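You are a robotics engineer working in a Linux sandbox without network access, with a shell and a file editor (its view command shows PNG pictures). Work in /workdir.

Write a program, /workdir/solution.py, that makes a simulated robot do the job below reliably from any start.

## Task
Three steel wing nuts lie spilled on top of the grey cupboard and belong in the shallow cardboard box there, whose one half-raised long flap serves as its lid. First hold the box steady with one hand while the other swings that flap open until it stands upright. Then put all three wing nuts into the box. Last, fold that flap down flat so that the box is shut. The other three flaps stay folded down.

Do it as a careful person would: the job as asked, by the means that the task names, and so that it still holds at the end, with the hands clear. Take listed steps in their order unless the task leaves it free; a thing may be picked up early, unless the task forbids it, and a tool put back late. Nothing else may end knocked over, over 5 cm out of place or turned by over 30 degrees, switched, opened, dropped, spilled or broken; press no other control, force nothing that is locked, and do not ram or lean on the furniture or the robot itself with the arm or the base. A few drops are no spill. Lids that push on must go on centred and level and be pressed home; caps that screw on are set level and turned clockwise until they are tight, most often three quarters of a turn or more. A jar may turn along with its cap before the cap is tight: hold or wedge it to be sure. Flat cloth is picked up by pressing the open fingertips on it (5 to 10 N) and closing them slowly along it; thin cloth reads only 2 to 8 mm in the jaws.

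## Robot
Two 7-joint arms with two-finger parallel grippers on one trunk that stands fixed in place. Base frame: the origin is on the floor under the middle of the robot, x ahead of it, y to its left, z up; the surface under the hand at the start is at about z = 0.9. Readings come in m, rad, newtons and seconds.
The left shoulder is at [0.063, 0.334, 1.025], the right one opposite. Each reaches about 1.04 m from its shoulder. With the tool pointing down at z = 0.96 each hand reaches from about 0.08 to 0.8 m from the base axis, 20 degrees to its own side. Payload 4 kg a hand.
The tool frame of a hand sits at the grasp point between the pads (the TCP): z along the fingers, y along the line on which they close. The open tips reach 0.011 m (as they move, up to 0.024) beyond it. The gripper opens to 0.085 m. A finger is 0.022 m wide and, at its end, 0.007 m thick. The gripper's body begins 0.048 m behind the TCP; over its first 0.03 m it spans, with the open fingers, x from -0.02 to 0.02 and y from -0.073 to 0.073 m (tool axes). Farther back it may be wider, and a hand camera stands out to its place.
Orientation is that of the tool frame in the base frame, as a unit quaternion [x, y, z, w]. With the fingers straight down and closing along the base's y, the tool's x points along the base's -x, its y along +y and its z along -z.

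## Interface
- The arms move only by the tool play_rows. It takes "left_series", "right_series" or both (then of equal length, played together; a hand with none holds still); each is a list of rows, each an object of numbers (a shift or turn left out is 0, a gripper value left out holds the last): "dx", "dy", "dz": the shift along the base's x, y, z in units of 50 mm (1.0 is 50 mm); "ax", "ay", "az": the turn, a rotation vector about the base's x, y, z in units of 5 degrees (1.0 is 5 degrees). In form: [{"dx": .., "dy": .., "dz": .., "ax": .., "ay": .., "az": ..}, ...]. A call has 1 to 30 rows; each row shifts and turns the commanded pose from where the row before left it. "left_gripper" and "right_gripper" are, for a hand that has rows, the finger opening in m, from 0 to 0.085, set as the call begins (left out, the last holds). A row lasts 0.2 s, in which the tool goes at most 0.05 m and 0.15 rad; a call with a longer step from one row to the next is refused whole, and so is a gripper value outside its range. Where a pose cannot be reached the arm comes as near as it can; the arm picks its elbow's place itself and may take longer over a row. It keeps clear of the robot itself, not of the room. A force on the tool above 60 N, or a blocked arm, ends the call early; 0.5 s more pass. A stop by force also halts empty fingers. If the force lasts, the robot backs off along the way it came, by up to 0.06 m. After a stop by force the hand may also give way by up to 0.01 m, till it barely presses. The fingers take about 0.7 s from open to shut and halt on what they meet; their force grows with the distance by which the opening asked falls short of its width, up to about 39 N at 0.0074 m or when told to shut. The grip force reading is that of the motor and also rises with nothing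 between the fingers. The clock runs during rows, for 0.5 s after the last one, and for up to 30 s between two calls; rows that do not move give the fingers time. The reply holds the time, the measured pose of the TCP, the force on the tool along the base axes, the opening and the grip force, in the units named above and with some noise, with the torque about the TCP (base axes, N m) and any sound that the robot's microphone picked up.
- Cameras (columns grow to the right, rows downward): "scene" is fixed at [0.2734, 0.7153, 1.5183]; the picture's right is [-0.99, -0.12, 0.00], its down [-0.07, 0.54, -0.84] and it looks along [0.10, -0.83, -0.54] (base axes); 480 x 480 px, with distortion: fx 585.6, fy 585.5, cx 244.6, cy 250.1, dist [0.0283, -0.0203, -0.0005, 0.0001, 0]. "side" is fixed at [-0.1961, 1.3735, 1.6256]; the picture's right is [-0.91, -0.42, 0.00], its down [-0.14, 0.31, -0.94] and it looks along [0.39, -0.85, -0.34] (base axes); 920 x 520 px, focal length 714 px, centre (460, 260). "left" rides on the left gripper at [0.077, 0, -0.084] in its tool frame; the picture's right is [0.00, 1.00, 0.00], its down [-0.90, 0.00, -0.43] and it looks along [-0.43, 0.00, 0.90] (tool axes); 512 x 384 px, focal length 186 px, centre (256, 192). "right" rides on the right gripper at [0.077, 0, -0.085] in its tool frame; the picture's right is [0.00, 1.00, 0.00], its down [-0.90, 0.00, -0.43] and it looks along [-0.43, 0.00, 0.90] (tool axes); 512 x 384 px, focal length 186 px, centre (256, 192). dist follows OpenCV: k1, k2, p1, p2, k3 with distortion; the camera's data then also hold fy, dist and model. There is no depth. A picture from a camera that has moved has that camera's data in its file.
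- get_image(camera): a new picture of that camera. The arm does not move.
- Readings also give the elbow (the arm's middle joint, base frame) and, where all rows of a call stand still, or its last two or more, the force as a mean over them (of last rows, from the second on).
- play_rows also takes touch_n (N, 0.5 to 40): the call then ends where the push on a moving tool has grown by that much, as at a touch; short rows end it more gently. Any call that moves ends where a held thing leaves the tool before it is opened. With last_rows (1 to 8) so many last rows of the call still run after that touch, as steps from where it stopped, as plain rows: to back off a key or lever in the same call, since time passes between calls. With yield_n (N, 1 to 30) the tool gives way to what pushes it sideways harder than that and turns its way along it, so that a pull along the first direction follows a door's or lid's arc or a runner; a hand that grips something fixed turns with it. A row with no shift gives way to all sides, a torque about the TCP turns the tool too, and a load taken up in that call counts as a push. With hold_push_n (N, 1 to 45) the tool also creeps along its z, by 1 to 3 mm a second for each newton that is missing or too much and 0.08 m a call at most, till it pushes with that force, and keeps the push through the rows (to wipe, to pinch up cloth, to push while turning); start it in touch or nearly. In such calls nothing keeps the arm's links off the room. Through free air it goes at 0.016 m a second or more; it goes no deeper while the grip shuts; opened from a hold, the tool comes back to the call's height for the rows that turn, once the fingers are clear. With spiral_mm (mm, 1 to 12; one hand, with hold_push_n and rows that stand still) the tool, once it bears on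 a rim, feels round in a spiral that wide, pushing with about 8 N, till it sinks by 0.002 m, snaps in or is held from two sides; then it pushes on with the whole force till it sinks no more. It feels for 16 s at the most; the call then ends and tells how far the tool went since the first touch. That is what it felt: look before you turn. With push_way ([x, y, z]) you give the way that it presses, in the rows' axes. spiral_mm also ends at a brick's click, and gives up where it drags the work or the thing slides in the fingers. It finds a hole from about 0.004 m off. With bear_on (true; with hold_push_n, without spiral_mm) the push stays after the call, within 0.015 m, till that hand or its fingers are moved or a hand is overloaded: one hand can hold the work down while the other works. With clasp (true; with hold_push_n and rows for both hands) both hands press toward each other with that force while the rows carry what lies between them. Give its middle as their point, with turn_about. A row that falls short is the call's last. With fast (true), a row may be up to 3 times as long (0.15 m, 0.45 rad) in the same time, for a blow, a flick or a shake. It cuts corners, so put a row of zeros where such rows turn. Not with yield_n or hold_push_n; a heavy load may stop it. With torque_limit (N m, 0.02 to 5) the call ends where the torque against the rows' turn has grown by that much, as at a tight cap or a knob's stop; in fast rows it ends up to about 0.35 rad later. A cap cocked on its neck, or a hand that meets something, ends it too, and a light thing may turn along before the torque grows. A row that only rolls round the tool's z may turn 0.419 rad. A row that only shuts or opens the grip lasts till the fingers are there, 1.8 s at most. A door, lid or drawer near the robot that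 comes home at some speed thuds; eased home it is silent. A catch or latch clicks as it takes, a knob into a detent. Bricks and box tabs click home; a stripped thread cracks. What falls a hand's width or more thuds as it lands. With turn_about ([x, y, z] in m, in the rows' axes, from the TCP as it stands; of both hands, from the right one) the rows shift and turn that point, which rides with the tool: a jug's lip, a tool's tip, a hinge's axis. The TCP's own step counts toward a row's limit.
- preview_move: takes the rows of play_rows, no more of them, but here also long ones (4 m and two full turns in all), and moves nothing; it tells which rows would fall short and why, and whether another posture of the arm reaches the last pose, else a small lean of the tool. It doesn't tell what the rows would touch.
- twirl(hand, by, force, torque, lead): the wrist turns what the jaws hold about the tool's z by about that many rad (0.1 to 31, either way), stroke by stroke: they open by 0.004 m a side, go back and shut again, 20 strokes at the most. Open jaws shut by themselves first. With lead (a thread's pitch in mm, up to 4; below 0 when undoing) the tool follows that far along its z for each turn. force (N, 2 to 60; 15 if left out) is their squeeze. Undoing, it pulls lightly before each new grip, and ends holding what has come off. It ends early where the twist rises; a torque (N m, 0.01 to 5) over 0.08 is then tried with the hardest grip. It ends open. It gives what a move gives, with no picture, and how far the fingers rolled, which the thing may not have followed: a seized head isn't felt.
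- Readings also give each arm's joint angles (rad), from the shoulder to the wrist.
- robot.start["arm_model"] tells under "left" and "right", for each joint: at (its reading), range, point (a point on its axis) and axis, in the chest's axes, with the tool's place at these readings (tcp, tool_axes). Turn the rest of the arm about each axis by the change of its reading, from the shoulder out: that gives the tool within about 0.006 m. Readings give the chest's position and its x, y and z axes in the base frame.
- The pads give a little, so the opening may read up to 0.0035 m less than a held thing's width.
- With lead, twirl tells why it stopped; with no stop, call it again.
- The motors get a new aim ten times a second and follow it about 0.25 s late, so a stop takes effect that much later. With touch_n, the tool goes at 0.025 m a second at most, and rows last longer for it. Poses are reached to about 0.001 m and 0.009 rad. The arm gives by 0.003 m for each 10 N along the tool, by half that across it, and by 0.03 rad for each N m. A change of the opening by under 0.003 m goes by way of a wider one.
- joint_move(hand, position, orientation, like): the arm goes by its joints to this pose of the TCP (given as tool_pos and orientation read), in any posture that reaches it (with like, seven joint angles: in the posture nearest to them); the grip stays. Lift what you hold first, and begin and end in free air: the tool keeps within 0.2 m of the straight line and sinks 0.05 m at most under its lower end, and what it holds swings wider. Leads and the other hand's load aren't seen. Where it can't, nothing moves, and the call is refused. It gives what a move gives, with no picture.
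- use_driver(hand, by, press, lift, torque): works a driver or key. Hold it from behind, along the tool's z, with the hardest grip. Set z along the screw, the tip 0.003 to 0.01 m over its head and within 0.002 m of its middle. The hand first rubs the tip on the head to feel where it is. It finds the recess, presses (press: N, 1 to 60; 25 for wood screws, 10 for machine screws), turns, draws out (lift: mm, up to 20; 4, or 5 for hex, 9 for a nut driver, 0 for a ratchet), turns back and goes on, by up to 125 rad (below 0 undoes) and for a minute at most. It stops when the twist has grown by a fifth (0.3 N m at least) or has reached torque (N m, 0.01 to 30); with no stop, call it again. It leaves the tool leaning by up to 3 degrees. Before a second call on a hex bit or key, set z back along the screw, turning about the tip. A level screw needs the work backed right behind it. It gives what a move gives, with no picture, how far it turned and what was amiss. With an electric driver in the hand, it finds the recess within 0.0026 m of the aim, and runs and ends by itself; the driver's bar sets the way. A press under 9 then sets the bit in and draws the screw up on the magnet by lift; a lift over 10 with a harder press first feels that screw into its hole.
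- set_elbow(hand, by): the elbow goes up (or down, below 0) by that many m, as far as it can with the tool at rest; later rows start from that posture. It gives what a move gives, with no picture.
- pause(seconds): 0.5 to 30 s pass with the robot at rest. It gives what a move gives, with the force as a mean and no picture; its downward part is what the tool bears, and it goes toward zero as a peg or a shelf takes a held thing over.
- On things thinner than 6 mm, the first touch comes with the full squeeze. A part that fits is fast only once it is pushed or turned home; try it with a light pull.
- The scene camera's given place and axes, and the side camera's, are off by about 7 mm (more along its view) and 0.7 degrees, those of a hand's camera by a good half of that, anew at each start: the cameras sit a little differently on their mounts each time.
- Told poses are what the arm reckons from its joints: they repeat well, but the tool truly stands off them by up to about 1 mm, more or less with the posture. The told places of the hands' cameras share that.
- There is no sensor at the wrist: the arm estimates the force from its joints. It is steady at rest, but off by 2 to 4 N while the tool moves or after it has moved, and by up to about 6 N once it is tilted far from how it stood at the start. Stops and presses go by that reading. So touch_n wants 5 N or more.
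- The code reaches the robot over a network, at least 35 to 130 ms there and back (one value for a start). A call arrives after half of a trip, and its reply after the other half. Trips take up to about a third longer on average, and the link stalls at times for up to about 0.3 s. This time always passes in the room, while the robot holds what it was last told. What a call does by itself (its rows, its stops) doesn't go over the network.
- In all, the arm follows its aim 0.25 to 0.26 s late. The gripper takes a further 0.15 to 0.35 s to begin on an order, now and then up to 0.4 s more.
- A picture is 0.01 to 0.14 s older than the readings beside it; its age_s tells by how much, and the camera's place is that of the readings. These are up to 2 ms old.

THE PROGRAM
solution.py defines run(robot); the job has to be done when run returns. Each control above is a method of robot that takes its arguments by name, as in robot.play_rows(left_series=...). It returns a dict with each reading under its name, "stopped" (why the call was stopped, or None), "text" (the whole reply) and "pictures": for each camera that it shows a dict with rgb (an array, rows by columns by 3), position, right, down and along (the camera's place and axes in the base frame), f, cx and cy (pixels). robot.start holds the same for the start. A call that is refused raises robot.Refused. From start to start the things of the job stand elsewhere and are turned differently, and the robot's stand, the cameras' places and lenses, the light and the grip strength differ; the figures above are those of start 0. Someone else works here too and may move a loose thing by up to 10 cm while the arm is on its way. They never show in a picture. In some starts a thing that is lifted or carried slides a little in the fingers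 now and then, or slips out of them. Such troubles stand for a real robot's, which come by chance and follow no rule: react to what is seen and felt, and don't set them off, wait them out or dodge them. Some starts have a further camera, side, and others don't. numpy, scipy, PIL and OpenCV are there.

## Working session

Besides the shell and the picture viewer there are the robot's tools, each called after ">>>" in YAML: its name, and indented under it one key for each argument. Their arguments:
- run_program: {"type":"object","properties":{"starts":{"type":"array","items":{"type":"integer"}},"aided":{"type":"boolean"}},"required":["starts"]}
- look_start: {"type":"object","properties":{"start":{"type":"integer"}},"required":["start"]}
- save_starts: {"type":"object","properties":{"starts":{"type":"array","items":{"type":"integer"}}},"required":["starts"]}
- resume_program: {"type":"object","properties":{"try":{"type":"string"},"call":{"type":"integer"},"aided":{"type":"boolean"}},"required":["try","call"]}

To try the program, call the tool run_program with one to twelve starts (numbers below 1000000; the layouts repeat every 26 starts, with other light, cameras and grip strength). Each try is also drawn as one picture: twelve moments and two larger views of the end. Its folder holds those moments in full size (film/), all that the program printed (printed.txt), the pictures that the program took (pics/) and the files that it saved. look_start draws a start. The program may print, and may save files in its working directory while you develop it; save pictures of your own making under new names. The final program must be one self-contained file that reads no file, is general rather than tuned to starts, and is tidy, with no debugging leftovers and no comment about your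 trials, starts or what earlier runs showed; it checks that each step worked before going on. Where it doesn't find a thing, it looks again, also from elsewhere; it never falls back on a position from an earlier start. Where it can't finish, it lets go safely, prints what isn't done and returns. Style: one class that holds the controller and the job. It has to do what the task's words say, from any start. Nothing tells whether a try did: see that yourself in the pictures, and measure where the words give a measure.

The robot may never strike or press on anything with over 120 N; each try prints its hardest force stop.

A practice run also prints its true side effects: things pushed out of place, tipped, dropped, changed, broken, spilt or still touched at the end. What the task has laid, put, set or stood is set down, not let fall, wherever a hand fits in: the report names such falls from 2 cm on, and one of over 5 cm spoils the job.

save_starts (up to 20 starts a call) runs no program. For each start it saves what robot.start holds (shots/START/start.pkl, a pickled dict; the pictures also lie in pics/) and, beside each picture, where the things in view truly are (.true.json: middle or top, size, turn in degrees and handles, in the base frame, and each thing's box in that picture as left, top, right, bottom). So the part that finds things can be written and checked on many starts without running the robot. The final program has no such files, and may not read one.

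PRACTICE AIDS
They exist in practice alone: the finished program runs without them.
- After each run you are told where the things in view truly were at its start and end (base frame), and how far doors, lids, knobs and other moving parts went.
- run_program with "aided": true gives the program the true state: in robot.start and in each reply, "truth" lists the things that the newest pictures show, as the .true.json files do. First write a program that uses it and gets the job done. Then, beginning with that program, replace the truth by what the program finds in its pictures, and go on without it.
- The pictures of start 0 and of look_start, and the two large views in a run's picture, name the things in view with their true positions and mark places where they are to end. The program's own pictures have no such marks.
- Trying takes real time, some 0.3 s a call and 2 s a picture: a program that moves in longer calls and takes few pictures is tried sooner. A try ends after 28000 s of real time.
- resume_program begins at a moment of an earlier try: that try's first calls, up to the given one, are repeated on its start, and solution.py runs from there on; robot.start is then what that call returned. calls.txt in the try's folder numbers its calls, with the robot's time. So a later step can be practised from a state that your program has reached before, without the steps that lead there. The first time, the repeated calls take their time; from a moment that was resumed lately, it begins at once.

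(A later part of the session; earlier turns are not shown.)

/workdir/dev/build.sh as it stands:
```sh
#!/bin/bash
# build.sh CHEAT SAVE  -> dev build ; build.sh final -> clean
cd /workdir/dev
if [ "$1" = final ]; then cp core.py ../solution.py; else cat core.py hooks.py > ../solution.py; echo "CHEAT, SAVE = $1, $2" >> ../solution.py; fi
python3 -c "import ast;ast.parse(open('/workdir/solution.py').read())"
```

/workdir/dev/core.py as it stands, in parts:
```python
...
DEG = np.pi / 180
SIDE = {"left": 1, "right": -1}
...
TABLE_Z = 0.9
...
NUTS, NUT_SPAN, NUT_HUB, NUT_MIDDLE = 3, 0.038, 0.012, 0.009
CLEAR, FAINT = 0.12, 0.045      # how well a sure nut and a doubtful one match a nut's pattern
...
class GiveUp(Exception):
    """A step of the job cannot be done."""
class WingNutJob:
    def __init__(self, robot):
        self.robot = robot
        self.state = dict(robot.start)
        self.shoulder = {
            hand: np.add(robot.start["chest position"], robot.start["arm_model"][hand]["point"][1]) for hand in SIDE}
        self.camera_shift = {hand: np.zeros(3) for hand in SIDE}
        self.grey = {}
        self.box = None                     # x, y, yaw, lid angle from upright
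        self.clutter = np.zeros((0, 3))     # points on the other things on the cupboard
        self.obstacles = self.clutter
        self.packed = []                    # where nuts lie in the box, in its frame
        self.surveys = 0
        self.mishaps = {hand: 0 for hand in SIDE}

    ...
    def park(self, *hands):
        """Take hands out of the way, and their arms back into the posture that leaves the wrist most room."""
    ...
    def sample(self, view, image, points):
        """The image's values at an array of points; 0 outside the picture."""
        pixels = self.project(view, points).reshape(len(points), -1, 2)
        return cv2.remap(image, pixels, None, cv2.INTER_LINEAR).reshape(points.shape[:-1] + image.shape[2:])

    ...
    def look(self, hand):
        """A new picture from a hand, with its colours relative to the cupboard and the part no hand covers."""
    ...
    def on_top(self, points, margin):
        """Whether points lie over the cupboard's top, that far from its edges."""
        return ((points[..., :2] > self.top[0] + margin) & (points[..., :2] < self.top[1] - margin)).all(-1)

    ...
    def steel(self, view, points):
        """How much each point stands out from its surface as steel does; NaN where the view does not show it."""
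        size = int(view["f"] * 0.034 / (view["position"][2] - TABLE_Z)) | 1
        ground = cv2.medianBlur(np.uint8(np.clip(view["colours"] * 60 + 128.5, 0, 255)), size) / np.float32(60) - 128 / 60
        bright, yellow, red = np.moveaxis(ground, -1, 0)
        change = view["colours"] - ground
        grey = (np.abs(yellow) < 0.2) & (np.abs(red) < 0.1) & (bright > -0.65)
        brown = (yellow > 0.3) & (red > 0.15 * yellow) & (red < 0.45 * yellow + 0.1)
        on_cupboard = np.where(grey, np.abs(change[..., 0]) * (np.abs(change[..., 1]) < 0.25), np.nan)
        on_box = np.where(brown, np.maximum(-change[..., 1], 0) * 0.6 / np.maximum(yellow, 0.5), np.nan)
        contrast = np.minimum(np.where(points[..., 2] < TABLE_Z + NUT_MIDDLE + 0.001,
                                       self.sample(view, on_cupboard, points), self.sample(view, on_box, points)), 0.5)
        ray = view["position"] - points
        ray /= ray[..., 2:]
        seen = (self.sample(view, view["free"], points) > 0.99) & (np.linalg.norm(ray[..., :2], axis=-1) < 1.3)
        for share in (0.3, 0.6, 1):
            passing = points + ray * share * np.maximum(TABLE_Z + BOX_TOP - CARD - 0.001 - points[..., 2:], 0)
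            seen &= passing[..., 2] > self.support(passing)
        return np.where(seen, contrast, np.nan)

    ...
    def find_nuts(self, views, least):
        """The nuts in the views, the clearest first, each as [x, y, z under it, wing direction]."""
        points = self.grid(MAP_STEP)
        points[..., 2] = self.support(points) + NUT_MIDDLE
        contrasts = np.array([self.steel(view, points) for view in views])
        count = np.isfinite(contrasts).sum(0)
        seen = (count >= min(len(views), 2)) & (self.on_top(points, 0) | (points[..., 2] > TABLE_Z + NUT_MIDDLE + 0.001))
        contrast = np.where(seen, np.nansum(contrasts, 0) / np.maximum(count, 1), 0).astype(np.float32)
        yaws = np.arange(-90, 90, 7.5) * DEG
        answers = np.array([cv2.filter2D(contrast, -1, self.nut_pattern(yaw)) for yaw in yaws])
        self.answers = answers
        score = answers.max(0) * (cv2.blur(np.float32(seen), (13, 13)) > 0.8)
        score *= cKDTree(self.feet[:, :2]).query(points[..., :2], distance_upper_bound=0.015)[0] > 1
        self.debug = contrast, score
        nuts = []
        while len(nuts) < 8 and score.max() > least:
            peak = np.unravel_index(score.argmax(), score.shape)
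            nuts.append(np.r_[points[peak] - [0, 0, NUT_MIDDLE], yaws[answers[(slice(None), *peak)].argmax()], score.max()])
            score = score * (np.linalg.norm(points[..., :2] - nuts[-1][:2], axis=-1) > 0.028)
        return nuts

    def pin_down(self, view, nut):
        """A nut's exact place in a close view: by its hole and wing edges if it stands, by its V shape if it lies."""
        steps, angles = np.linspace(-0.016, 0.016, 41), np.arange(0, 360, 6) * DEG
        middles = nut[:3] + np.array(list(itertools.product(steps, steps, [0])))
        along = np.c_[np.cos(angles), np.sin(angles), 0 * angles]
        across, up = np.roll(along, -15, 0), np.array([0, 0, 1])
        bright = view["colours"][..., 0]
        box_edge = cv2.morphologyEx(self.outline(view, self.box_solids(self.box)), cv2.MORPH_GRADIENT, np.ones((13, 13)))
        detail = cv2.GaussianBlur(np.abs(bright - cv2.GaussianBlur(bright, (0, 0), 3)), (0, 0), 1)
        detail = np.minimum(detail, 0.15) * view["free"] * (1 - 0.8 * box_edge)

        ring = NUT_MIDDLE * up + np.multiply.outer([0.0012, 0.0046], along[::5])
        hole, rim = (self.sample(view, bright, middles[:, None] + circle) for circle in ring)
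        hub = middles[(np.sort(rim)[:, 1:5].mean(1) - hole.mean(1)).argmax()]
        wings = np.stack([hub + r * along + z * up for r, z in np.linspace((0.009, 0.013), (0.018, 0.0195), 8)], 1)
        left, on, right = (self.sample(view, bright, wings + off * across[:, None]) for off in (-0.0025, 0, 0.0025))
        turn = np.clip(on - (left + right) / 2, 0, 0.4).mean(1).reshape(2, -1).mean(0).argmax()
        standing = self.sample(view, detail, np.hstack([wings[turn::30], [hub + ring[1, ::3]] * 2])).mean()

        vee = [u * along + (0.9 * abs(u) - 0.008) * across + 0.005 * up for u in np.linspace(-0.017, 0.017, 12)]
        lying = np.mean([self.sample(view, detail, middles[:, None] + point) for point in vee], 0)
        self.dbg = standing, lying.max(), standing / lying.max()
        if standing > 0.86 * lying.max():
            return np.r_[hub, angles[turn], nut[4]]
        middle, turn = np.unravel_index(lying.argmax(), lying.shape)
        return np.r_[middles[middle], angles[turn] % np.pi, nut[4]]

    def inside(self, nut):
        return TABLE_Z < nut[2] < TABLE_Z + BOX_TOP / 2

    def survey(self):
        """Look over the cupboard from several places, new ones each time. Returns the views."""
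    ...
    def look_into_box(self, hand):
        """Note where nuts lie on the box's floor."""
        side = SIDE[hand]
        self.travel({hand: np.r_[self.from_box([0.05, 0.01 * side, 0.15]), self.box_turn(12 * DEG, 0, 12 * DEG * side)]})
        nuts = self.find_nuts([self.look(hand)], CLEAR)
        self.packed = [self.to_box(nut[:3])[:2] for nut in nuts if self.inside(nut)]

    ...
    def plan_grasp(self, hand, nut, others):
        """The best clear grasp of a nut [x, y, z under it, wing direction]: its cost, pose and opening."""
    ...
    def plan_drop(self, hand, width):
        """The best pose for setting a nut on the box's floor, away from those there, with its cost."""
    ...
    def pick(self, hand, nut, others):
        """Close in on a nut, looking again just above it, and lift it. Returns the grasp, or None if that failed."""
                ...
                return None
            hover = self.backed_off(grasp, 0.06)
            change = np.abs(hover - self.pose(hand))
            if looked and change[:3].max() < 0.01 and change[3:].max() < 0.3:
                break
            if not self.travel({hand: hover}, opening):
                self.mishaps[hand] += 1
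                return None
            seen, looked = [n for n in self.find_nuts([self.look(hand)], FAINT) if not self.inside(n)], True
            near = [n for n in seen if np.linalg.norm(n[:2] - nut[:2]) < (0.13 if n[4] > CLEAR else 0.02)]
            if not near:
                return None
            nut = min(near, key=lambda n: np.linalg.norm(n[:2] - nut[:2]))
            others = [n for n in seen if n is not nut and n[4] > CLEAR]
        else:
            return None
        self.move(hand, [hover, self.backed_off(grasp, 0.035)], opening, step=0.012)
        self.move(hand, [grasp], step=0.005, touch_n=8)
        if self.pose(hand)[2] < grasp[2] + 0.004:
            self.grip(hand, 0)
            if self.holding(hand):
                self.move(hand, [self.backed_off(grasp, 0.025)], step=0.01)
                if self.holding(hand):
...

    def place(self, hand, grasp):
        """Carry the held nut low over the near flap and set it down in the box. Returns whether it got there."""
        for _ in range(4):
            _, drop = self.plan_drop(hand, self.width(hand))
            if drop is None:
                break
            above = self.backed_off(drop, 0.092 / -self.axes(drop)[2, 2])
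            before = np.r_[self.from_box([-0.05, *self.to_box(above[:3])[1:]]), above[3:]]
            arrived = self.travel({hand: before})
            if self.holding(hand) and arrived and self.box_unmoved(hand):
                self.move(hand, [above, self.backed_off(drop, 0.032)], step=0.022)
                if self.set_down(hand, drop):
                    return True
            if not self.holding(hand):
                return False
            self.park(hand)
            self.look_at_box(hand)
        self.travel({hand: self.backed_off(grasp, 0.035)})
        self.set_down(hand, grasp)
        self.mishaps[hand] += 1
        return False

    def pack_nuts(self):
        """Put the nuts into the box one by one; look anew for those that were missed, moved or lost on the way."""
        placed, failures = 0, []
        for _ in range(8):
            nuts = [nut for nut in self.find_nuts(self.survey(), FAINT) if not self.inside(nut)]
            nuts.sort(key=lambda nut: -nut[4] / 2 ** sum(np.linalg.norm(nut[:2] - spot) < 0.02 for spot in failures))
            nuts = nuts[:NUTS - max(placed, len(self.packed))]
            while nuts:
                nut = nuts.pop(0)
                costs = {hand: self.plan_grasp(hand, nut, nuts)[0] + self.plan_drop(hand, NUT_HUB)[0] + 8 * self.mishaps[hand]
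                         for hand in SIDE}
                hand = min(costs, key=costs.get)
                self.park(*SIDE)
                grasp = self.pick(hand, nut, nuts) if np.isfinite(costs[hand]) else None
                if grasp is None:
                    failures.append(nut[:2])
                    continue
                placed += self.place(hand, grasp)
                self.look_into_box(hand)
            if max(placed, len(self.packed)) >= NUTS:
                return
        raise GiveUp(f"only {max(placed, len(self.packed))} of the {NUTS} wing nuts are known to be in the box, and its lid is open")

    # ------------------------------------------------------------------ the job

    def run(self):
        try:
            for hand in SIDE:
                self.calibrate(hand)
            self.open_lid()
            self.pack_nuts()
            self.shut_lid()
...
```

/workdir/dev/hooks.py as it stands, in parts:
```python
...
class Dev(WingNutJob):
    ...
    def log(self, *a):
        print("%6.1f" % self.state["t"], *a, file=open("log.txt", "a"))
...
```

View /workdir/dev/a.png

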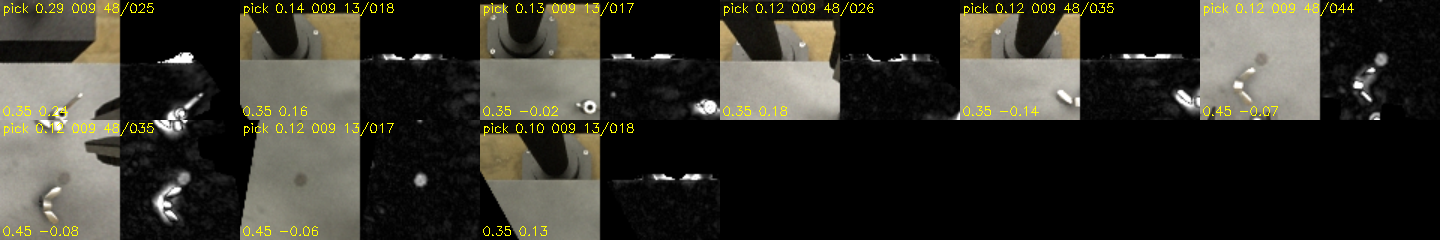

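```bash
cd /workdir/dev; python3 - <<'E'
s=open('core.py').read()
def rep(a,b):
    global s
    assert s.count(a)==1,a
    s=s.replace(a,b)
rep('''        for share in (0.3, 0.6, 1):
''','''        seen &= on_box_frame | self.on_top(points - ray * NUT_MIDDLE, 0.003)
        for share in (0.3, 0.6, 1):
'''.replace("on_box_frame","raised"))
rep('''        contrast = np.minimum(np.where(points[..., 2] < TABLE_Z + NUT_MIDDLE + 0.001,
                                       self.sample(view, on_cupboard, points), self.sample(view, on_box, points)), 0.5)
''','''        raised = points[..., 2] > TABLE_Z + NUT_MIDDLE + 0.001
        contrast = np.minimum(np.where(raised, self.sample(view, on_box, points), self.sample(view, on_cupboard, points)), 0.5)
''')
rep("        seen = (count >= min(len(views), 2)) & (self.on_top(points, 0) | (points[..., 2] > TABLE_Z + NUT_MIDDLE + 0.001))\n","        seen = count >= min(len(views), 2)\n")
rep("        self.answers = answers\n","")
rep("        self.dbg = standing, lying.max(), standing / lying.max()\n        if standing > 0.86 *","        if standing > 0.82 *")
rep("each as [x, y, z under it, wing direction].\"\"\"\n        points","each as [x, y, z under it, wing direction, match].\"\"\"\n        points")
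rep("""            seen, looked = [n for n in self.find_nuts([self.look(hand)], FAINT) if not self.inside(n)], True
""","""            view, looked = self.look(hand), True
            seen = [n for n in self.find_nuts([view], FAINT) if not self.inside(n)]
""")
rep("""            nut = min(near, key=lambda n: np.linalg.norm(n[:2] - nut[:2]))
            others = [n for n in seen if n is not nut and n[4] > CLEAR]
""","""            nut = self.pin_down(view, min(near, key=lambda n: np.linalg.norm(n[:2] - nut[:2])))
            others = [n for n in seen if n[4] > CLEAR and np.linalg.norm(n[:2] - nut[:2]) > NUT_SPAN / 2]
""")
a=s.index("    def pack_nuts"); b=s.index("    # ------------------------------------------------------------------ the job")
s=s[:a]+'''    def choose_hand(self, nut, others):
        """The hand that gets this nut into the box most easily, or None if neither can."""
        costs = {hand: self.plan_grasp(hand, nut, others)[0] + self.plan_drop(hand, NUT_HUB)[0]
                 + 50 * max(-side * nut[1] - 0.1, 0) + 8 * self.mishaps[hand] for hand, side in SIDE.items()}
        hand = min(costs, key=costs.get)
        return hand if np.isfinite(costs[hand]) else None

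    def pack_nuts(self):
        """Put the nuts into the box one by one; look anew for those that were missed, moved or lost on the way."""
        placed, fruitless, failures = 0, 0, []
        while fruitless < 5:
            found = [nut for nut in self.find_nuts(self.survey(), FAINT) if not self.inside(nut)]
            clear = sum(nut[4] > CLEAR for nut in found)
            for nut in found:
                nut[4] *= 0.8 ** sum(np.linalg.norm(nut[:2] - spot) < 0.02 for spot in failures)
            found.sort(key=lambda nut: -nut[4])
            fewest, most = sorted((placed, len(self.packed)))
            nuts = [nut for k, nut in enumerate(found) if k < NUTS - (fewest if nut[4] > CLEAR else most)]
            if not nuts and most >= NUTS:
                return
            before = placed
            while nuts:
                nut = nuts.pop(0)
                hand = self.choose_hand(nut, nuts)
                self.park(*SIDE)
                grasp = self.pick(hand, nut, nuts) if hand else None
                if grasp is None:
                    failures.append(nut[:2])
                    continue
                placed += self.place(hand, grasp)
                self.look_into_box(hand)
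                if min(placed, len(self.packed)) >= NUTS:
                    return
            fruitless += placed == before or placed > NUTS
        missing = NUTS - max(placed, len(self.packed))
        if missing > 0 and clear:
            raise GiveUp(f"{missing} of the wing nuts could not be put into the box, and its lid is open")
        if missing > 0:
            print(f"Not sure: {missing} of the wing nuts can be seen neither in the box nor on the cupboard.")

'''+s[b:]
rep("        self.packed = []  ","        self.feet = self.clutter            # where those things stand\n        self.top = None                     # the lowest and highest x and y of the cupboard's top\n        self.packed = []  ")
open('core.py','w').write(s)
s=open('hooks.py').read()
s=s.replace("    def place(self, hand, grasp):\n        r = super()","""    def pin_down(self, view, nut):
        r = super().pin_down(view, nut); self.log("pinned", r / [1, 1, 1, DEG, 1]); return r
    def place(self, hand, grasp):
        r = super()""")
open('hooks.py','w').write(s)
E
python3 nut2.py '00[679]*'
```

```text
('look_into_box', 'false') 12 score [0.    0.031 0.037 0.045 0.053] err 1.8/3.0 yaw 0/0
       0.053 007_start2/023 [ 0.688 -0.128  0.908]
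       0.046 007_start22/021 [ 0.761 -0.134  0.908]
       0.042 007_start9/023 [ 0.607 -0.188  0.908]
('look_into_box', 'in') 21 score [0.236 0.244 0.255 0.268 0.293] err 1.9/3.5 yaw 2/4
       0.236 007_start22/019 [ 0.731 -0.18   0.918]
       0.237 007_start9/023 [ 0.575 -0.225  0.918]
       0.244 007_start22/023 [ 0.735 -0.13   0.918]
('look_into_box', 'table-other') 12 score [0. 0. 0. 0. 0.] err nan/0.0 yaw nan/0
('look_into_box', 'top-other-tilt') 3 score [0.193 0.194 0.2   0.204 0.205] err 10.2/10.2 yaw 50/50
('pick', 'false') 89 score [0.    0.047 0.091 0.122 0.268] err 2.3/7.0 yaw 0/0
       0.268 009_start48/035 [ 0.391 -0.092  0.9  ]
       0.144 006_start0/018 [ 0.403 -0.017  0.9  ]
       0.132 007_start0/018 [ 0.395 -0.059  0.9  ]
('pick', 'in') 5 score [0.228 0.229 0.231 0.239 0.242] err 1.3/1.4 yaw 2/2
       0.228 006_start9/024 [ 0.57  -0.153  0.918]
       0.229 006_start9/023 [ 0.57  -0.153  0.918]
       0.231 006_start9/020 [ 0.57  -0.153  0.918]
('pick', 'in-other') 56 score [0. 0. 0. 0. 0.] err nan/0.0 yaw nan/0
('pick', 'in-other-tilt') 2 score [0. 0. 0. 0. 0.] err nan/0.0 yaw nan/0
('pick', 'table') 69 score [0.13  0.158 0.195 0.259 0.301] err 3.5/11.7 yaw 7/22
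       0.130 006_start9/068 [ 0.338 -0.076  0.91 ]
       0.135 006_start11/022 [0.533 0.199 0.91 ]
       0.137 006_start9/084 [ 0.338 -0.076  0.91 ]
('pick', 'table-other') 97 score [0.    0.    0.    0.26  0.372] err 3.8/11.1 yaw 7/39
('pick', 'table-other-tilt') 22 score [0.    0.    0.    0.218 0.318] err 6.3/10.9 yaw 14/19
('pick', 'table-tilt') 14 score [0.    0.    0.168 0.256 0.292] err 7.4/14.3 yaw 28/54
       0.000 009_start13/035 [0.194 0.026 0.052]
       0.000 009_start13/045 [0.194 0.026 0.052]
       0.000 009_start13/054 [0.194 0.026 0.052]
('pick', 'top-other-tilt') 2 score [0. 0. 0. 0. 0.] err nan/0.0 yaw nan/0
('place', 'false') 16 score [0.    0.043 0.06  0.076 0.086] err 3.6/5.0 yaw 0/0
       0.086 006_start11/031 [ 0.644 -0.077  0.908]
       0.083 006_start15/023 [ 0.655 -0.221  0.908]
       0.069 006_start0/029 [ 0.632 -0.044  0.908]
('place', 'in') 28 score [0.    0.193 0.223 0.267 0.312] err 2.6/11.7 yaw 2/24
       0.000 006_start0/046 [ 0.607 -0.051  0.918]
       0.185 006_start15/023 [ 0.661 -0.153  0.918]
       0.192 006_start11/031 [ 0.61  -0.115  0.918]
('place', 'in-tilt') 1 score [0. 0. 0. 0. 0.] err nan/0.0 yaw nan/0
       0.000 006_start0/046 [ 0.624 -0.149  0.918]
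('place', 'table-other') 17 score [0. 0. 0. 0. 0.] err nan/0.0 yaw nan/0
('place', 'top-other-tilt') 1 score [0.259 0.259 0.259 0.259 0.259] err 5.7/5.7 yaw 16/16
('survey', 'false') 31 score [0.073 0.078 0.089 0.096 0.112] err 5.0/5.0 yaw 0/0
       0.112 007_start2/011 [0.428 0.556 0.9  ]
       0.098 006_start22/031 [ 0.445 -0.063  0.9  ]
       0.097 006_start22/023 [ 0.445 -0.065  0.9  ]
('survey', 'in') 31 score [0.094 0.166 0.195 0.225 0.239] err 5.5/14.4 yaw 7/22
('survey', 'in-tilt') 4 score [0.161 0.172 0.221 0.262 0.269] err 2.9/4.3 yaw 4/8
       0.161 006_start0/054 [ 0.624 -0.149  0.918]
       0.196 006_start0/047 [ 0.624 -0.149  0.918]
       0.245 006_start0/038 [ 0.624 -0.149  0.918]
('survey', 'table') 48 score [0.141 0.15  0.174 0.192 0.206] err 2.3/5.1 yaw 6/22
       0.141 006_start0/019 [0.388 0.123 0.91 ]
       0.144 006_start15/011 [0.465 0.023 0.91 ]
       0.145 006_start15/011 [0.551 0.149 0.91 ]
('survey', 'top-tilt') 10 score [0.15  0.153 0.157 0.184 0.196] err 7.8/9.6 yaw 22/24
       0.150 007_start0/024 [ 0.526 -0.031  0.984]
       0.154 007_start0/052 [ 0.526 -0.031  0.984]
       0.154 007_start0/073 [ 0.526 -0.031  0.984]/workdir/dev/nut2.py:39: RuntimeWarning: Mean of empty slice
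  print(k,len(v),'score',np.percentile(s,[0,10,50,90,100]),'err %.1f/%.1f yaw %.0f/%.0f'%(np.nanmean([x[1] for x in v]+[np.nan]),np.nanmax([x[1] for x in v]+[0]),np.nanmean([x[2] for x in v]+[np.nan]),np.nanmax([x[2] for x in v]+[0])))
```

```bash
cd /workdir; dev/build.sh 0 1
```

```text
(no output)
```

>>> run_program:
  starts: [0,2,11,13,15,22]
  aided: true

```text
start 0: the program ran to its end; ended at 232 s after 128 calls; force stops 0; side effects: none; picture: runs/010_start0/film.png
truly, at the start (base frame, m): sample carton middle [0.56, -0.086, 0.937], turned 90.0 degrees; sample carton front flap middle [0.629, -0.086, 1.011], turned to 45.0 degrees (shut 90.0, open 0.0); wing nut middle [0.405, 0.057, 0.91], turned -99.0 degrees; wing nut middle [0.388, 0.123, 0.91], turned -59.0 degrees; wing nut middle [0.421, 0.226, 0.91], turned 63.0 degrees; sample carton back flap middle [0.504, -0.086, 0.982], turned to 84.0 degrees (shut 90.0, open 0.0); sample carton right flap middle [0.56, 0.077, 0.972], turned to 89.4 degrees (shut 90.0, open 0.0); glue remover spray trigger middle [0.62, 0.235, 1.08], turned to -0.0 degrees (shut 0.0, open 20.0); sample carton left flap middle [0.56, -0.249, 0.972], turned to 89.4 degrees (shut 90.0, open 0.0); glue remover spray middle [0.62, 0.204, 1.012], turned -90.0 degrees; measuring jug middle [0.43, 0.364, 0.972], turned -90.0 degrees
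truly, at the end (base frame, m): sample carton middle [0.561, -0.087, 0.937], turned 90.0 degrees; sample carton front flap middle [0.616, -0.087, 0.977], turned to 90.6 degrees (shut 90.0, open 0.0); wing nut middle [0.591, -0.063, 0.918], turned -92.0 degrees; wing nut middle [0.593, -0.119, 0.918], turned 14.0 degrees; wing nut middle [0.616, -0.15, 0.918], turned -1.0 degrees; measuring jug middle [0.43, 0.364, 0.972], turned -90.0 degrees; lid middle [0.45, 0.544, 1.115], turned -90.0 degrees; gear oil bottle middle [0.45, 0.544, 1.011], turned -90.0 degrees; sample carton left flap middle [0.561, -0.25, 0.972], turned to 90.2 degrees (shut 90.0, open 0.0); glue remover spray trigger middle [0.62, 0.235, 1.08], turned to -0.0 degrees (shut 0.0, open 20.0); sample carton back flap middle [0.505, -0.087, 0.977], turned to 90.4 degrees (shut 90.0, open 0.0); glue remover spray middle [0.62, 0.204, 1.012], turned -90.0 degrees; sample carton right flap middle [0.56, 0.076, 0.972], turned to 90.2 degrees (shut 90.0, open 0.0)
truly, parts that move: sample carton front flap turns from 90 (shut) to 0 (open) degrees: 45 at the start, -1.4 to 90.6 on the way, 90.6 at the end; sample carton back flap turns from 90 (shut) to 0 (open) degrees: 84 at the start, 84 to 90.6 on the way, 90.4 at the end; sample carton right flap turns from 90 (shut) to 0 (open) degrees: 89.4 at the start, 89.4 to 90.6 on the way, 90.2 at the end; glue remover spray trigger turns from 0 (shut) to 20 (open) degrees: -0 at the start, -0 to -0 on the way, -0 at the end; sample carton left flap turns from 90 (shut) to 0 (open) degrees: 89.4 at the start, 89.4 to 90.7 on the way, 90.2 at the end

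start 2: the program ran to its end; ended at 230 s after 138 calls; force stops 0; side effects: none; picture: runs/010_start2/film.png
truly, at the start (base frame, m): sample carton middle [0.612, -0.125, 0.937], turned 85.0 degrees; sample carton front flap middle [0.681, -0.131, 1.011], turned to 45.0 degrees (shut 90.0, open 0.0); wing nut middle [0.389, -0.189, 0.91], turned -59.0 degrees; wing nut middle [0.357, -0.093, 0.91], turned 103.0 degrees; wing nut middle [0.345, 0.188, 0.91], turned -138.0 degrees; glue remover spray trigger middle [0.62, 0.197, 1.08], turned to -0.0 degrees (shut 0.0, open 20.0); glue remover spray middle [0.62, 0.166, 1.012], turned -90.0 degrees; sample carton right flap middle [0.626, 0.037, 0.972], turned to 89.4 degrees (shut 90.0, open 0.0); sample carton back flap middle [0.556, -0.12, 0.982], turned to 84.0 degrees (shut 90.0, open 0.0); measuring jug middle [0.43, 0.326, 0.972], turned -90.0 degrees; sample carton left flap middle [0.598, -0.287, 0.972], turned to 89.4 degrees (shut 90.0, open 0.0); lid middle [0.45, 0.506, 1.115], turned -90.0 degrees
truly, at the end (base frame, m): sample carton middle [0.612, -0.125, 0.937], turned 85.0 degrees; sample carton front flap middle [0.667, -0.13, 0.977], turned to 90.6 degrees (shut 90.0, open 0.0); wing nut middle [0.655, -0.129, 0.918], turned -4.0 degrees; wing nut middle [0.641, -0.164, 0.918], turned 176.0 degrees; wing nut middle [0.646, -0.092, 0.918], turned 175.0 degrees; lid middle [0.45, 0.506, 1.115], turned -90.0 degrees; measuring jug middle [0.43, 0.326, 0.972], turned -90.0 degrees; gear oil bottle middle [0.45, 0.506, 1.011], turned -90.0 degrees; glue remover spray trigger middle [0.62, 0.197, 1.08], turned to -0.0 degrees (shut 0.0, open 20.0); sample carton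 left flap middle [0.598, -0.288, 0.972], turned to 90.0 degrees (shut 90.0, open 0.0); sample carton back flap middle [0.557, -0.121, 0.977], turned to 90.4 degrees (shut 90.0, open 0.0); glue remover spray middle [0.62, 0.166, 1.012], turned -90.0 degrees
truly, parts that move: sample carton front flap turns from 90 (shut) to 0 (open) degrees: 45 at the start, -0.1 to 90.6 on the way, 90.6 at the end; glue remover spray trigger turns from 0 (shut) to 20 (open) degrees: -0 at the start, -0 to -0 on the way, -0 at the end; sample carton right flap turns from 90 (shut) to 0 (open) degrees: 89.4 at the start, 89.4 to 90.1 on the way, 90 at the end; sample carton back flap turns from 90 (shut) to 0 (open) degrees: 84 at the start, 84 to 90.6 on the way, 90.4 at the end; sample carton left flap turns from 90 (shut) to 0 (open) degrees: 89.4 at the start, 89.4 to 90.1 on the way, 90 at the end

start 11: the program ran to its end; ended at 234 s after 135 calls; force stops 0; side effects: none; picture: runs/010_start11/film.png
truly, at the start (base frame, m): sample carton middle [0.56, -0.077, 0.937], turned 90.0 degrees; sample carton front flap middle [0.629, -0.077, 1.011], turned to 45.0 degrees (shut 90.0, open 0.0); wing nut middle [0.353, 0.02, 0.91], turned -75.0 degrees; wing nut middle [0.399, 0.171, 0.91], turned -84.0 degrees; wing nut middle [0.533, 0.199, 0.91], turned 180.0 degrees; sample carton back flap middle [0.504, -0.077, 0.982], turned to 84.0 degrees (shut 90.0, open 0.0); glue remover spray trigger middle [0.62, 0.243, 1.08], turned to -0.0 degrees (shut 0.0, open 20.0); sample carton right flap middle [0.56, 0.086, 0.972], turned to 89.4 degrees (shut 90.0, open 0.0); sample carton left flap middle [0.56, -0.24, 0.972], turned to 89.4 degrees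 (shut 90.0, open 0.0); measuring jug middle [0.43, 0.373, 0.972], turned -90.0 degrees; glue remover spray middle [0.62, 0.212, 1.012], turned -90.0 degrees
truly, at the end (base frame, m): sample carton middle [0.56, -0.077, 0.937], turned 90.0 degrees; sample carton front flap middle [0.616, -0.077, 0.977], turned to 90.6 degrees (shut 90.0, open 0.0); wing nut middle [0.594, -0.041, 0.918], turned 1.0 degrees; wing nut middle [0.617, -0.14, 0.918], turned 179.0 degrees; wing nut middle [0.6, -0.1, 0.918], turned -180.0 degrees; measuring jug middle [0.43, 0.373, 0.972], turned -90.0 degrees; gear oil bottle middle [0.45, 0.553, 1.011], turned -90.0 degrees; glue remover spray trigger middle [0.62, 0.243, 1.08], turned to -0.0 degrees (shut 0.0, open 20.0); sample carton left flap middle [0.56, -0.24, 0.972], turned to 90.2 degrees (shut 90.0, open 0.0); sample carton back flap middle [0.505, -0.077, 0.977], turned to 90.4 degrees (shut 90.0, open 0.0); glue remover spray middle [0.62, 0.212, 1.012], turned -90.0 degrees; sample carton right flap middle [0.56, 0.086, 0.972], turned to 90.2 degrees (shut 90.0, open 0.0)
truly, parts that move: sample carton front flap turns from 90 (shut) to 0 (open) degrees: 45 at the start, -1.5 to 90.6 on the way, 90.6 at the end; sample carton back flap turns from 90 (shut) to 0 (open) degrees: 84 at the start, 84 to 90.6 on the way, 90.4 at the end; glue remover spray trigger turns from 0 (shut) to 20 (open) degrees: -0 at the start, -0 to -0 on the way, -0 at the end; sample carton right flap turns from 90 (shut) to 0 (open) degrees: 89.4 at the start, 89.4 to 90.6 on the way, 90.2 at the end; sample carton left flap turns from 90 (shut) to 0 (open) degrees: 89.4 at the start, 89.4 to 90.6 on the way, 90.2 at the end

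start 13: the program ran to its end; ended at 85 s after 55 calls; force stops 0; side effects: none; picture: runs/010_start13/film.png
truly, at the start (base frame, m): sample carton middle [0.674, -0.101, 0.937], turned 91.0 degrees; sample carton front flap middle [0.743, -0.1, 1.011], turned to 45.0 degrees (shut 90.0, open 0.0); wing nut middle [0.388, 0.076, 0.91], turned -120.0 degrees; wing nut middle [0.438, -0.009, 0.91], turned 91.0 degrees; wing nut middle [0.361, 0.233, 0.91], turned -61.0 degrees; glue remover spray trigger middle [0.628, 0.271, 1.08], turned to -0.0 degrees (shut 0.0, open 20.0); glue remover spray middle [0.628, 0.241, 1.012], turned -90.0 degrees; measuring jug middle [0.438, 0.401, 0.972], turned -90.0 degrees; sample carton back flap middle [0.618, -0.101, 0.982], turned to 84.0 degrees (shut 90.0, open 0.0); sample carton right flap middle [0.672, 0.062, 0.972], turned to 89.4 degrees (shut 90.0, open 0.0); sample carton left flap middle [0.676, -0.264, 0.972], turned to 89.4 degrees (shut 90.0, open 0.0)
truly, at the end (base frame, m): sample carton middle [0.674, -0.101, 0.937], turned 91.0 degrees; sample carton front flap middle [0.743, -0.1, 1.011], turned to 45.0 degrees (shut 90.0, open 0.0); wing nut middle [0.388, 0.076, 0.91], turned -120.0 degrees; wing nut middle [0.438, -0.009, 0.91], turned 91.0 degrees; wing nut middle [0.361, 0.233, 0.91], turned -61.0 degrees; measuring jug middle [0.438, 0.401, 0.972], turned -90.0 degrees; lid middle [0.458, 0.58, 1.115], turned -90.0 degrees; gear oil bottle middle [0.458, 0.58, 1.011], turned -90.0 degrees; glue remover spray trigger middle [0.628, 0.271, 1.08], turned to -0.0 degrees (shut 0.0, open 20.0); glue remover spray middle [0.628, 0.241, 1.012], turned -90.0 degrees
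truly, parts that move: sample carton front flap turns from 90 (shut) to 0 (open) degrees: 45 at the start, 45 to 45 on the way, 45 at the end; glue remover spray trigger turns from 0 (shut) to 20 (open) degrees: -0 at the start, -0 to -0 on the way, -0 at the end; sample carton back flap turns from 90 (shut) to 0 (open) degrees: 84 at the start, 84 to 84 on the way, 84 at the end; sample carton right flap turns from 90 (shut) to 0 (open) degrees: 89.4 at the start, 89.4 to 89.4 on the way, 89.4 at the end; sample carton left flap turns from 90 (shut) to 0 (open) degrees: 89.4 at the start, 89.4 to 89.4 on the way, 89.4 at the end
Not done: the box could not be held.

start 15: the program ran to its end; ended at 238 s after 136 calls; force stops 0; side effects: none; picture: runs/010_start15/film.png
truly, at the start (base frame, m): sample carton middle [0.61, -0.113, 0.937], turned 90.0 degrees; sample carton front flap middle [0.679, -0.113, 1.011], turned to 45.0 degrees (shut 90.0, open 0.0); wing nut middle [0.465, 0.023, 0.91], turned -44.0 degrees; sample carton top [0.61, -0.113, 0.908], turned 90.0 degrees; wing nut middle [0.396, 0.141, 0.91], turned -164.0 degrees; wing nut middle [0.551, 0.149, 0.91], turned 37.0 degrees; sample carton back flap middle [0.554, -0.113, 0.982], turned to 84.0 degrees (shut 90.0, open 0.0); measuring jug middle [0.48, 0.336, 0.972], turned -90.0 degrees; sample carton right flap middle [0.61, 0.05, 0.972], turned to 89.4 degrees (shut 90.0, open 0.0); glue remover spray trigger middle [0.67, 0.207, 1.08], turned to -0.0 degrees (shut 0.0, open 20.0); sample carton left flap middle [0.61, -0.276, 0.972], turned to 89.4 degrees (shut 90.0, open 0.0); glue remover spray middle [0.67, 0.176, 1.012], turned -90.0 degrees; lid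 middle [0.5, 0.517, 1.115], turned -90.0 degrees
truly, at the end (base frame, m): sample carton middle [0.611, -0.113, 0.937], turned 90.0 degrees; sample carton front flap middle [0.666, -0.113, 0.977], turned to 90.6 degrees (shut 90.0, open 0.0); wing nut middle [0.642, -0.152, 0.918], turned -21.0 degrees; sample carton top [0.611, -0.113, 0.908], turned 90.0 degrees; wing nut middle [0.644, -0.081, 0.918], turned 178.0 degrees; wing nut middle [0.669, -0.118, 0.918], turned -1.0 degrees; lid middle [0.5, 0.517, 1.115], turned -90.0 degrees; measuring jug middle [0.48, 0.336, 0.972], turned -90.0 degrees; gear oil bottle middle [0.5, 0.517, 1.011], turned -90.0 degrees; sample carton left flap middle [0.611, -0.276, 0.972], turned to 90.0 degrees (shut 90.0, open 0.0); sample carton back flap middle [0.555, -0.113, 0.977], turned to 90.4 degrees (shut 90.0, open 0.0); glue remover spray trigger middle [0.67, 0.207, 1.08], turned to -0.0 degrees (shut 0.0, open 20.0)
truly, parts that move: sample carton front flap turns from 90 (shut) to 0 (open) degrees: 45 at the start, -2.2 to 90.6 on the way, 90.6 at the end; sample carton back flap turns from 90 (shut) to 0 (open) degrees: 84 at the start, 84 to 90.6 on the way, 90.4 at the end; sample carton right flap turns from 90 (shut) to 0 (open) degrees: 89.4 at the start, 89.4 to 90.2 on the way, 90 at the end; glue remover spray trigger turns from 0 (shut) to 20 (open) degrees: -0 at the start, -0 to -0 on the way, -0 at the end; sample carton left flap turns from 90 (shut) to 0 (open) degrees: 89.4 at the start, 89.4 to 90.2 on the way, 90 at the end

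start 22: the program ran to its end; ended at 80 s after 56 calls; force stops 0; side effects: none; picture: runs/010_start22/film.png
truly, at the start (base frame, m): sample carton middle [0.681, -0.137, 0.937], turned 88.0 degrees; sample carton front flap middle [0.75, -0.139, 1.011], turned to 45.0 degrees (shut 90.0, open 0.0); wing nut middle [0.418, -0.223, 0.91], turned -173.0 degrees; sample carton top [0.681, -0.137, 0.908], turned 88.0 degrees; wing nut middle [0.473, -0.094, 0.91], turned 70.0 degrees; wing nut middle [0.405, 0.246, 0.91], turned -37.0 degrees; sample carton back flap middle [0.625, -0.135, 0.982], turned to 84.0 degrees (shut 90.0, open 0.0); glue remover spray trigger middle [0.67, 0.235, 1.08], turned to -0.0 degrees (shut 0.0, open 20.0); measuring jug middle [0.48, 0.365, 0.972], turned -90.0 degrees; sample carton left flap middle [0.676, -0.3, 0.972], turned to 89.4 degrees (shut 90.0, open 0.0); glue remover spray middle [0.67, 0.205, 1.012], turned -90.0 degrees; sample carton right flap middle [0.686, 0.026, 0.972], turned to 89.4 degrees (shut 90.0, open 0.0)
truly, at the end (base frame, m): sample carton middle [0.681, -0.137, 0.937], turned 88.0 degrees; sample carton front flap middle [0.75, -0.139, 1.011], turned to 45.0 degrees (shut 90.0, open 0.0); wing nut middle [0.418, -0.223, 0.91], turned -173.0 degrees; sample carton top [0.681, -0.137, 0.908], turned 88.0 degrees; wing nut middle [0.473, -0.094, 0.91], turned 70.0 degrees; wing nut middle [0.405, 0.246, 0.91], turned -37.0 degrees; measuring jug middle [0.48, 0.365, 0.972], turned -90.0 degrees; lid middle [0.5, 0.544, 1.115], turned -90.0 degrees; gear oil bottle middle [0.5, 0.544, 1.011], turned -90.0 degrees; glue remover spray trigger middle [0.67, 0.235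, 1.08], turned to -0.0 degrees (shut 0.0, open 20.0)
truly, parts that move: sample carton front flap turns from 90 (shut) to 0 (open) degrees: 45 at the start, 45 to 45 on the way, 45 at the end; sample carton back flap turns from 90 (shut) to 0 (open) degrees: 84 at the start, 84 to 84 on the way, 84 at the end; glue remover spray trigger turns from 0 (shut) to 20 (open) degrees: -0 at the start, -0 to -0 on the way, -0 at the end; sample carton left flap turns from 90 (shut) to 0 (open) degrees: 89.4 at the start, 89.4 to 89.4 on the way, 89.4 at the end; sample carton right flap turns from 90 (shut) to 0 (open) degrees: 89.4 at the start, 89.4 to 89.4 on the way, 89.4 at the end
Not done: the box could not be held.
```

```bash
cd /workdir; head -32 runs/010_start13/log.txt | tail -16 | cut -c1-330; echo;  head -32 runs/010_start22/log.txt | tail -16| cut -c1-330
```

```text
  12.3 look 7 right
  12.3 box 7 [ 0.677 -0.103  0.442 42.81 ] match 0.99 true ([0.674, -0.101], 1.0, [45.0]) 0.3s
  21.5   play left 15 0.04 None [ 0.539  0.031  1.039 37.255  0.008 84.694] w 0.0405 F [-0.6, -0.3, 0.9] J [ 3.1 -0.8  1.6  1.7  1.5  1.5  0. ] E1.32  left hand out of reach, approached as far as the arm can: row 14 (row 14: joint 1 at its end (1 is at the shoulder); short by 0.007 m and 0.017 rad)
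  24.6   play left 12 None None [ 0.28   0.331  1.199  0.109  0.035 35.385] w 0.0405 F [-0.9, 0.8, 0.9] J [ 1.8 -0.6  0.7  1.6  0.5  2.   1.6] E1.37 
  24.6   play right 7 None None [  0.28   -0.331   1.199   0.103   0.328 -34.913] w 0.0852 F [0.3, -0.5, -0.8] J [ 0.5 -0.2  0.3  1.6  0.1  1.8  2.4] E1.44 
  32.8 parked [-0.  -0.2 -0.   1.5 -0.   1.8  2.6] [-0.  -0.2  0.   1.5  0.   1.8  2.5]
  35.3   play left 9 0.085 None [0.375 0.019 1.199 9.755 0.249 0.23 ] w 0.0852 F [0.0, 0.8, 0.4] J [ 0.5  0.3 -0.6  1.1  0.3  1.7  2.2] E1.43 
  35.3   play right 4 0.085 None [  0.375  -0.289   1.199   9.746   0.202 -15.22 ] w 0.0852 F [0.7, -1.1, -0.3] J [ 0.1 -0.1 -0.   1.5  0.   1.6  2.7] E1.44 
  35.3 look 8 left
  35.3 look 9 right
  37.7   play left 5 0.085 None [ 0.534  0.11   1.201 15.061  0.085 -0.231] w 0.0852 F [-0.1, 0.0, -0.9] J [ 0.2  0.4 -0.5  0.9  0.3  1.6  2.5] E1.41 
  37.7   play right 4 0.085 None [ 0.514 -0.22   1.2   15.076  0.02  -5.09 ] w 0.0852 F [0.5, 0.5, -0.6] J [ 0.2  0.2 -0.1  1.2  0.1  1.5  2.8] E1.44 
  37.7 look 10 left
  37.7 look 11 right
  40.1   play left 5 0.085 None [ 0.516  0.29   1.199 14.981 -0.309 19.742] w 0.0852 F [-0.3, -0.3, -0.3] J [-0.2  0.2 -0.4  1.2  0.1  1.5  2.6] E1.44 
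  40.1 look 12 left

  19.7 look 7 right
  19.7 box 7 [ 0.682 -0.141 -2.13  43.138] match 0.99 true ([0.681, -0.137], -2.0, [45.0]) 0.3s
  23.6   play left 14 0.04 None [ 0.527  0.029  1.056 33.697 -1.633 75.225] w 0.0403 F [0.4, 0.7, -0.5] J [ 0.4  0.3 -0.5  1.6  0.8  0.9  0.6] E1.42  left hand out of reach, approached as far as the arm can: row 12 (row 12: the arm would meet the other arm; short by 0.016 m and 0.052 rad)
  27.2   play left 11 None None [ 0.282  0.329  1.2   -0.109 -0.035 35.057] w 0.0403 F [-0.2, 0.0, -1.1] J [-0.1 -0.2 -0.1  1.5 -0.   1.8  2.6] E1.44 
  27.2   play right 7 None None [  0.28   -0.331   1.2     0.      0.    -35.166] w 0.0853 F [2.5, -0.7, 0.1] J [ 0.1 -0.2  0.   1.5  0.   1.8  2.5] E1.44 
  27.2 parked [-0.1 -0.2 -0.1  1.5 -0.   1.8  2.6] [ 0.1 -0.2  0.   1.5  0.   1.8  2.5]
  30.4   play left 9 0.085 None [ 0.374  0.02   1.201 10.212  0.125  0.115] w 0.0853 F [2.0, -1.1, -1.3] J [ 0.4  0.3 -0.7  1.1  0.3  1.7  2.1] E1.43 
  30.4   play right 5 0.085 None [  0.375  -0.29    1.2     9.973   0.182 -15.106] w 0.0853 F [1.5, -0.9, 0.0] J [ 0.2 -0.1  0.   1.5  0.   1.6  2.7] E1.44 
  30.4 look 8 left
  30.4 look 9 right
  32.3   play left 5 0.085 None [ 0.536  0.111  1.2   14.591 -0.359 -0.116] w 0.0853 F [0.5, -1.1, -0.5] J [ 0.2  0.4 -0.6  0.9  0.4  1.6  2.5] E1.41 
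  32.3   play right 4 0.085 None [ 0.515 -0.22   1.2   15.06  -0.339 -5.205] w 0.0853 F [-0.1, 0.4, 0.9] J [ 0.2  0.2 -0.1  1.2  0.1  1.5  2.8] E1.44 
  32.3 look 10 left
  32.3 look 11 right
  34.9   play left 5 0.085 None [ 0.514  0.288  1.199 15.343  0.354 19.875] w 0.0853 F [-0.9, 1.1, -0.4] J [-0.3  0.2 -0.5  1.2  0.2  1.5  2.6] E1.44 
  34.9 look 12 left
```

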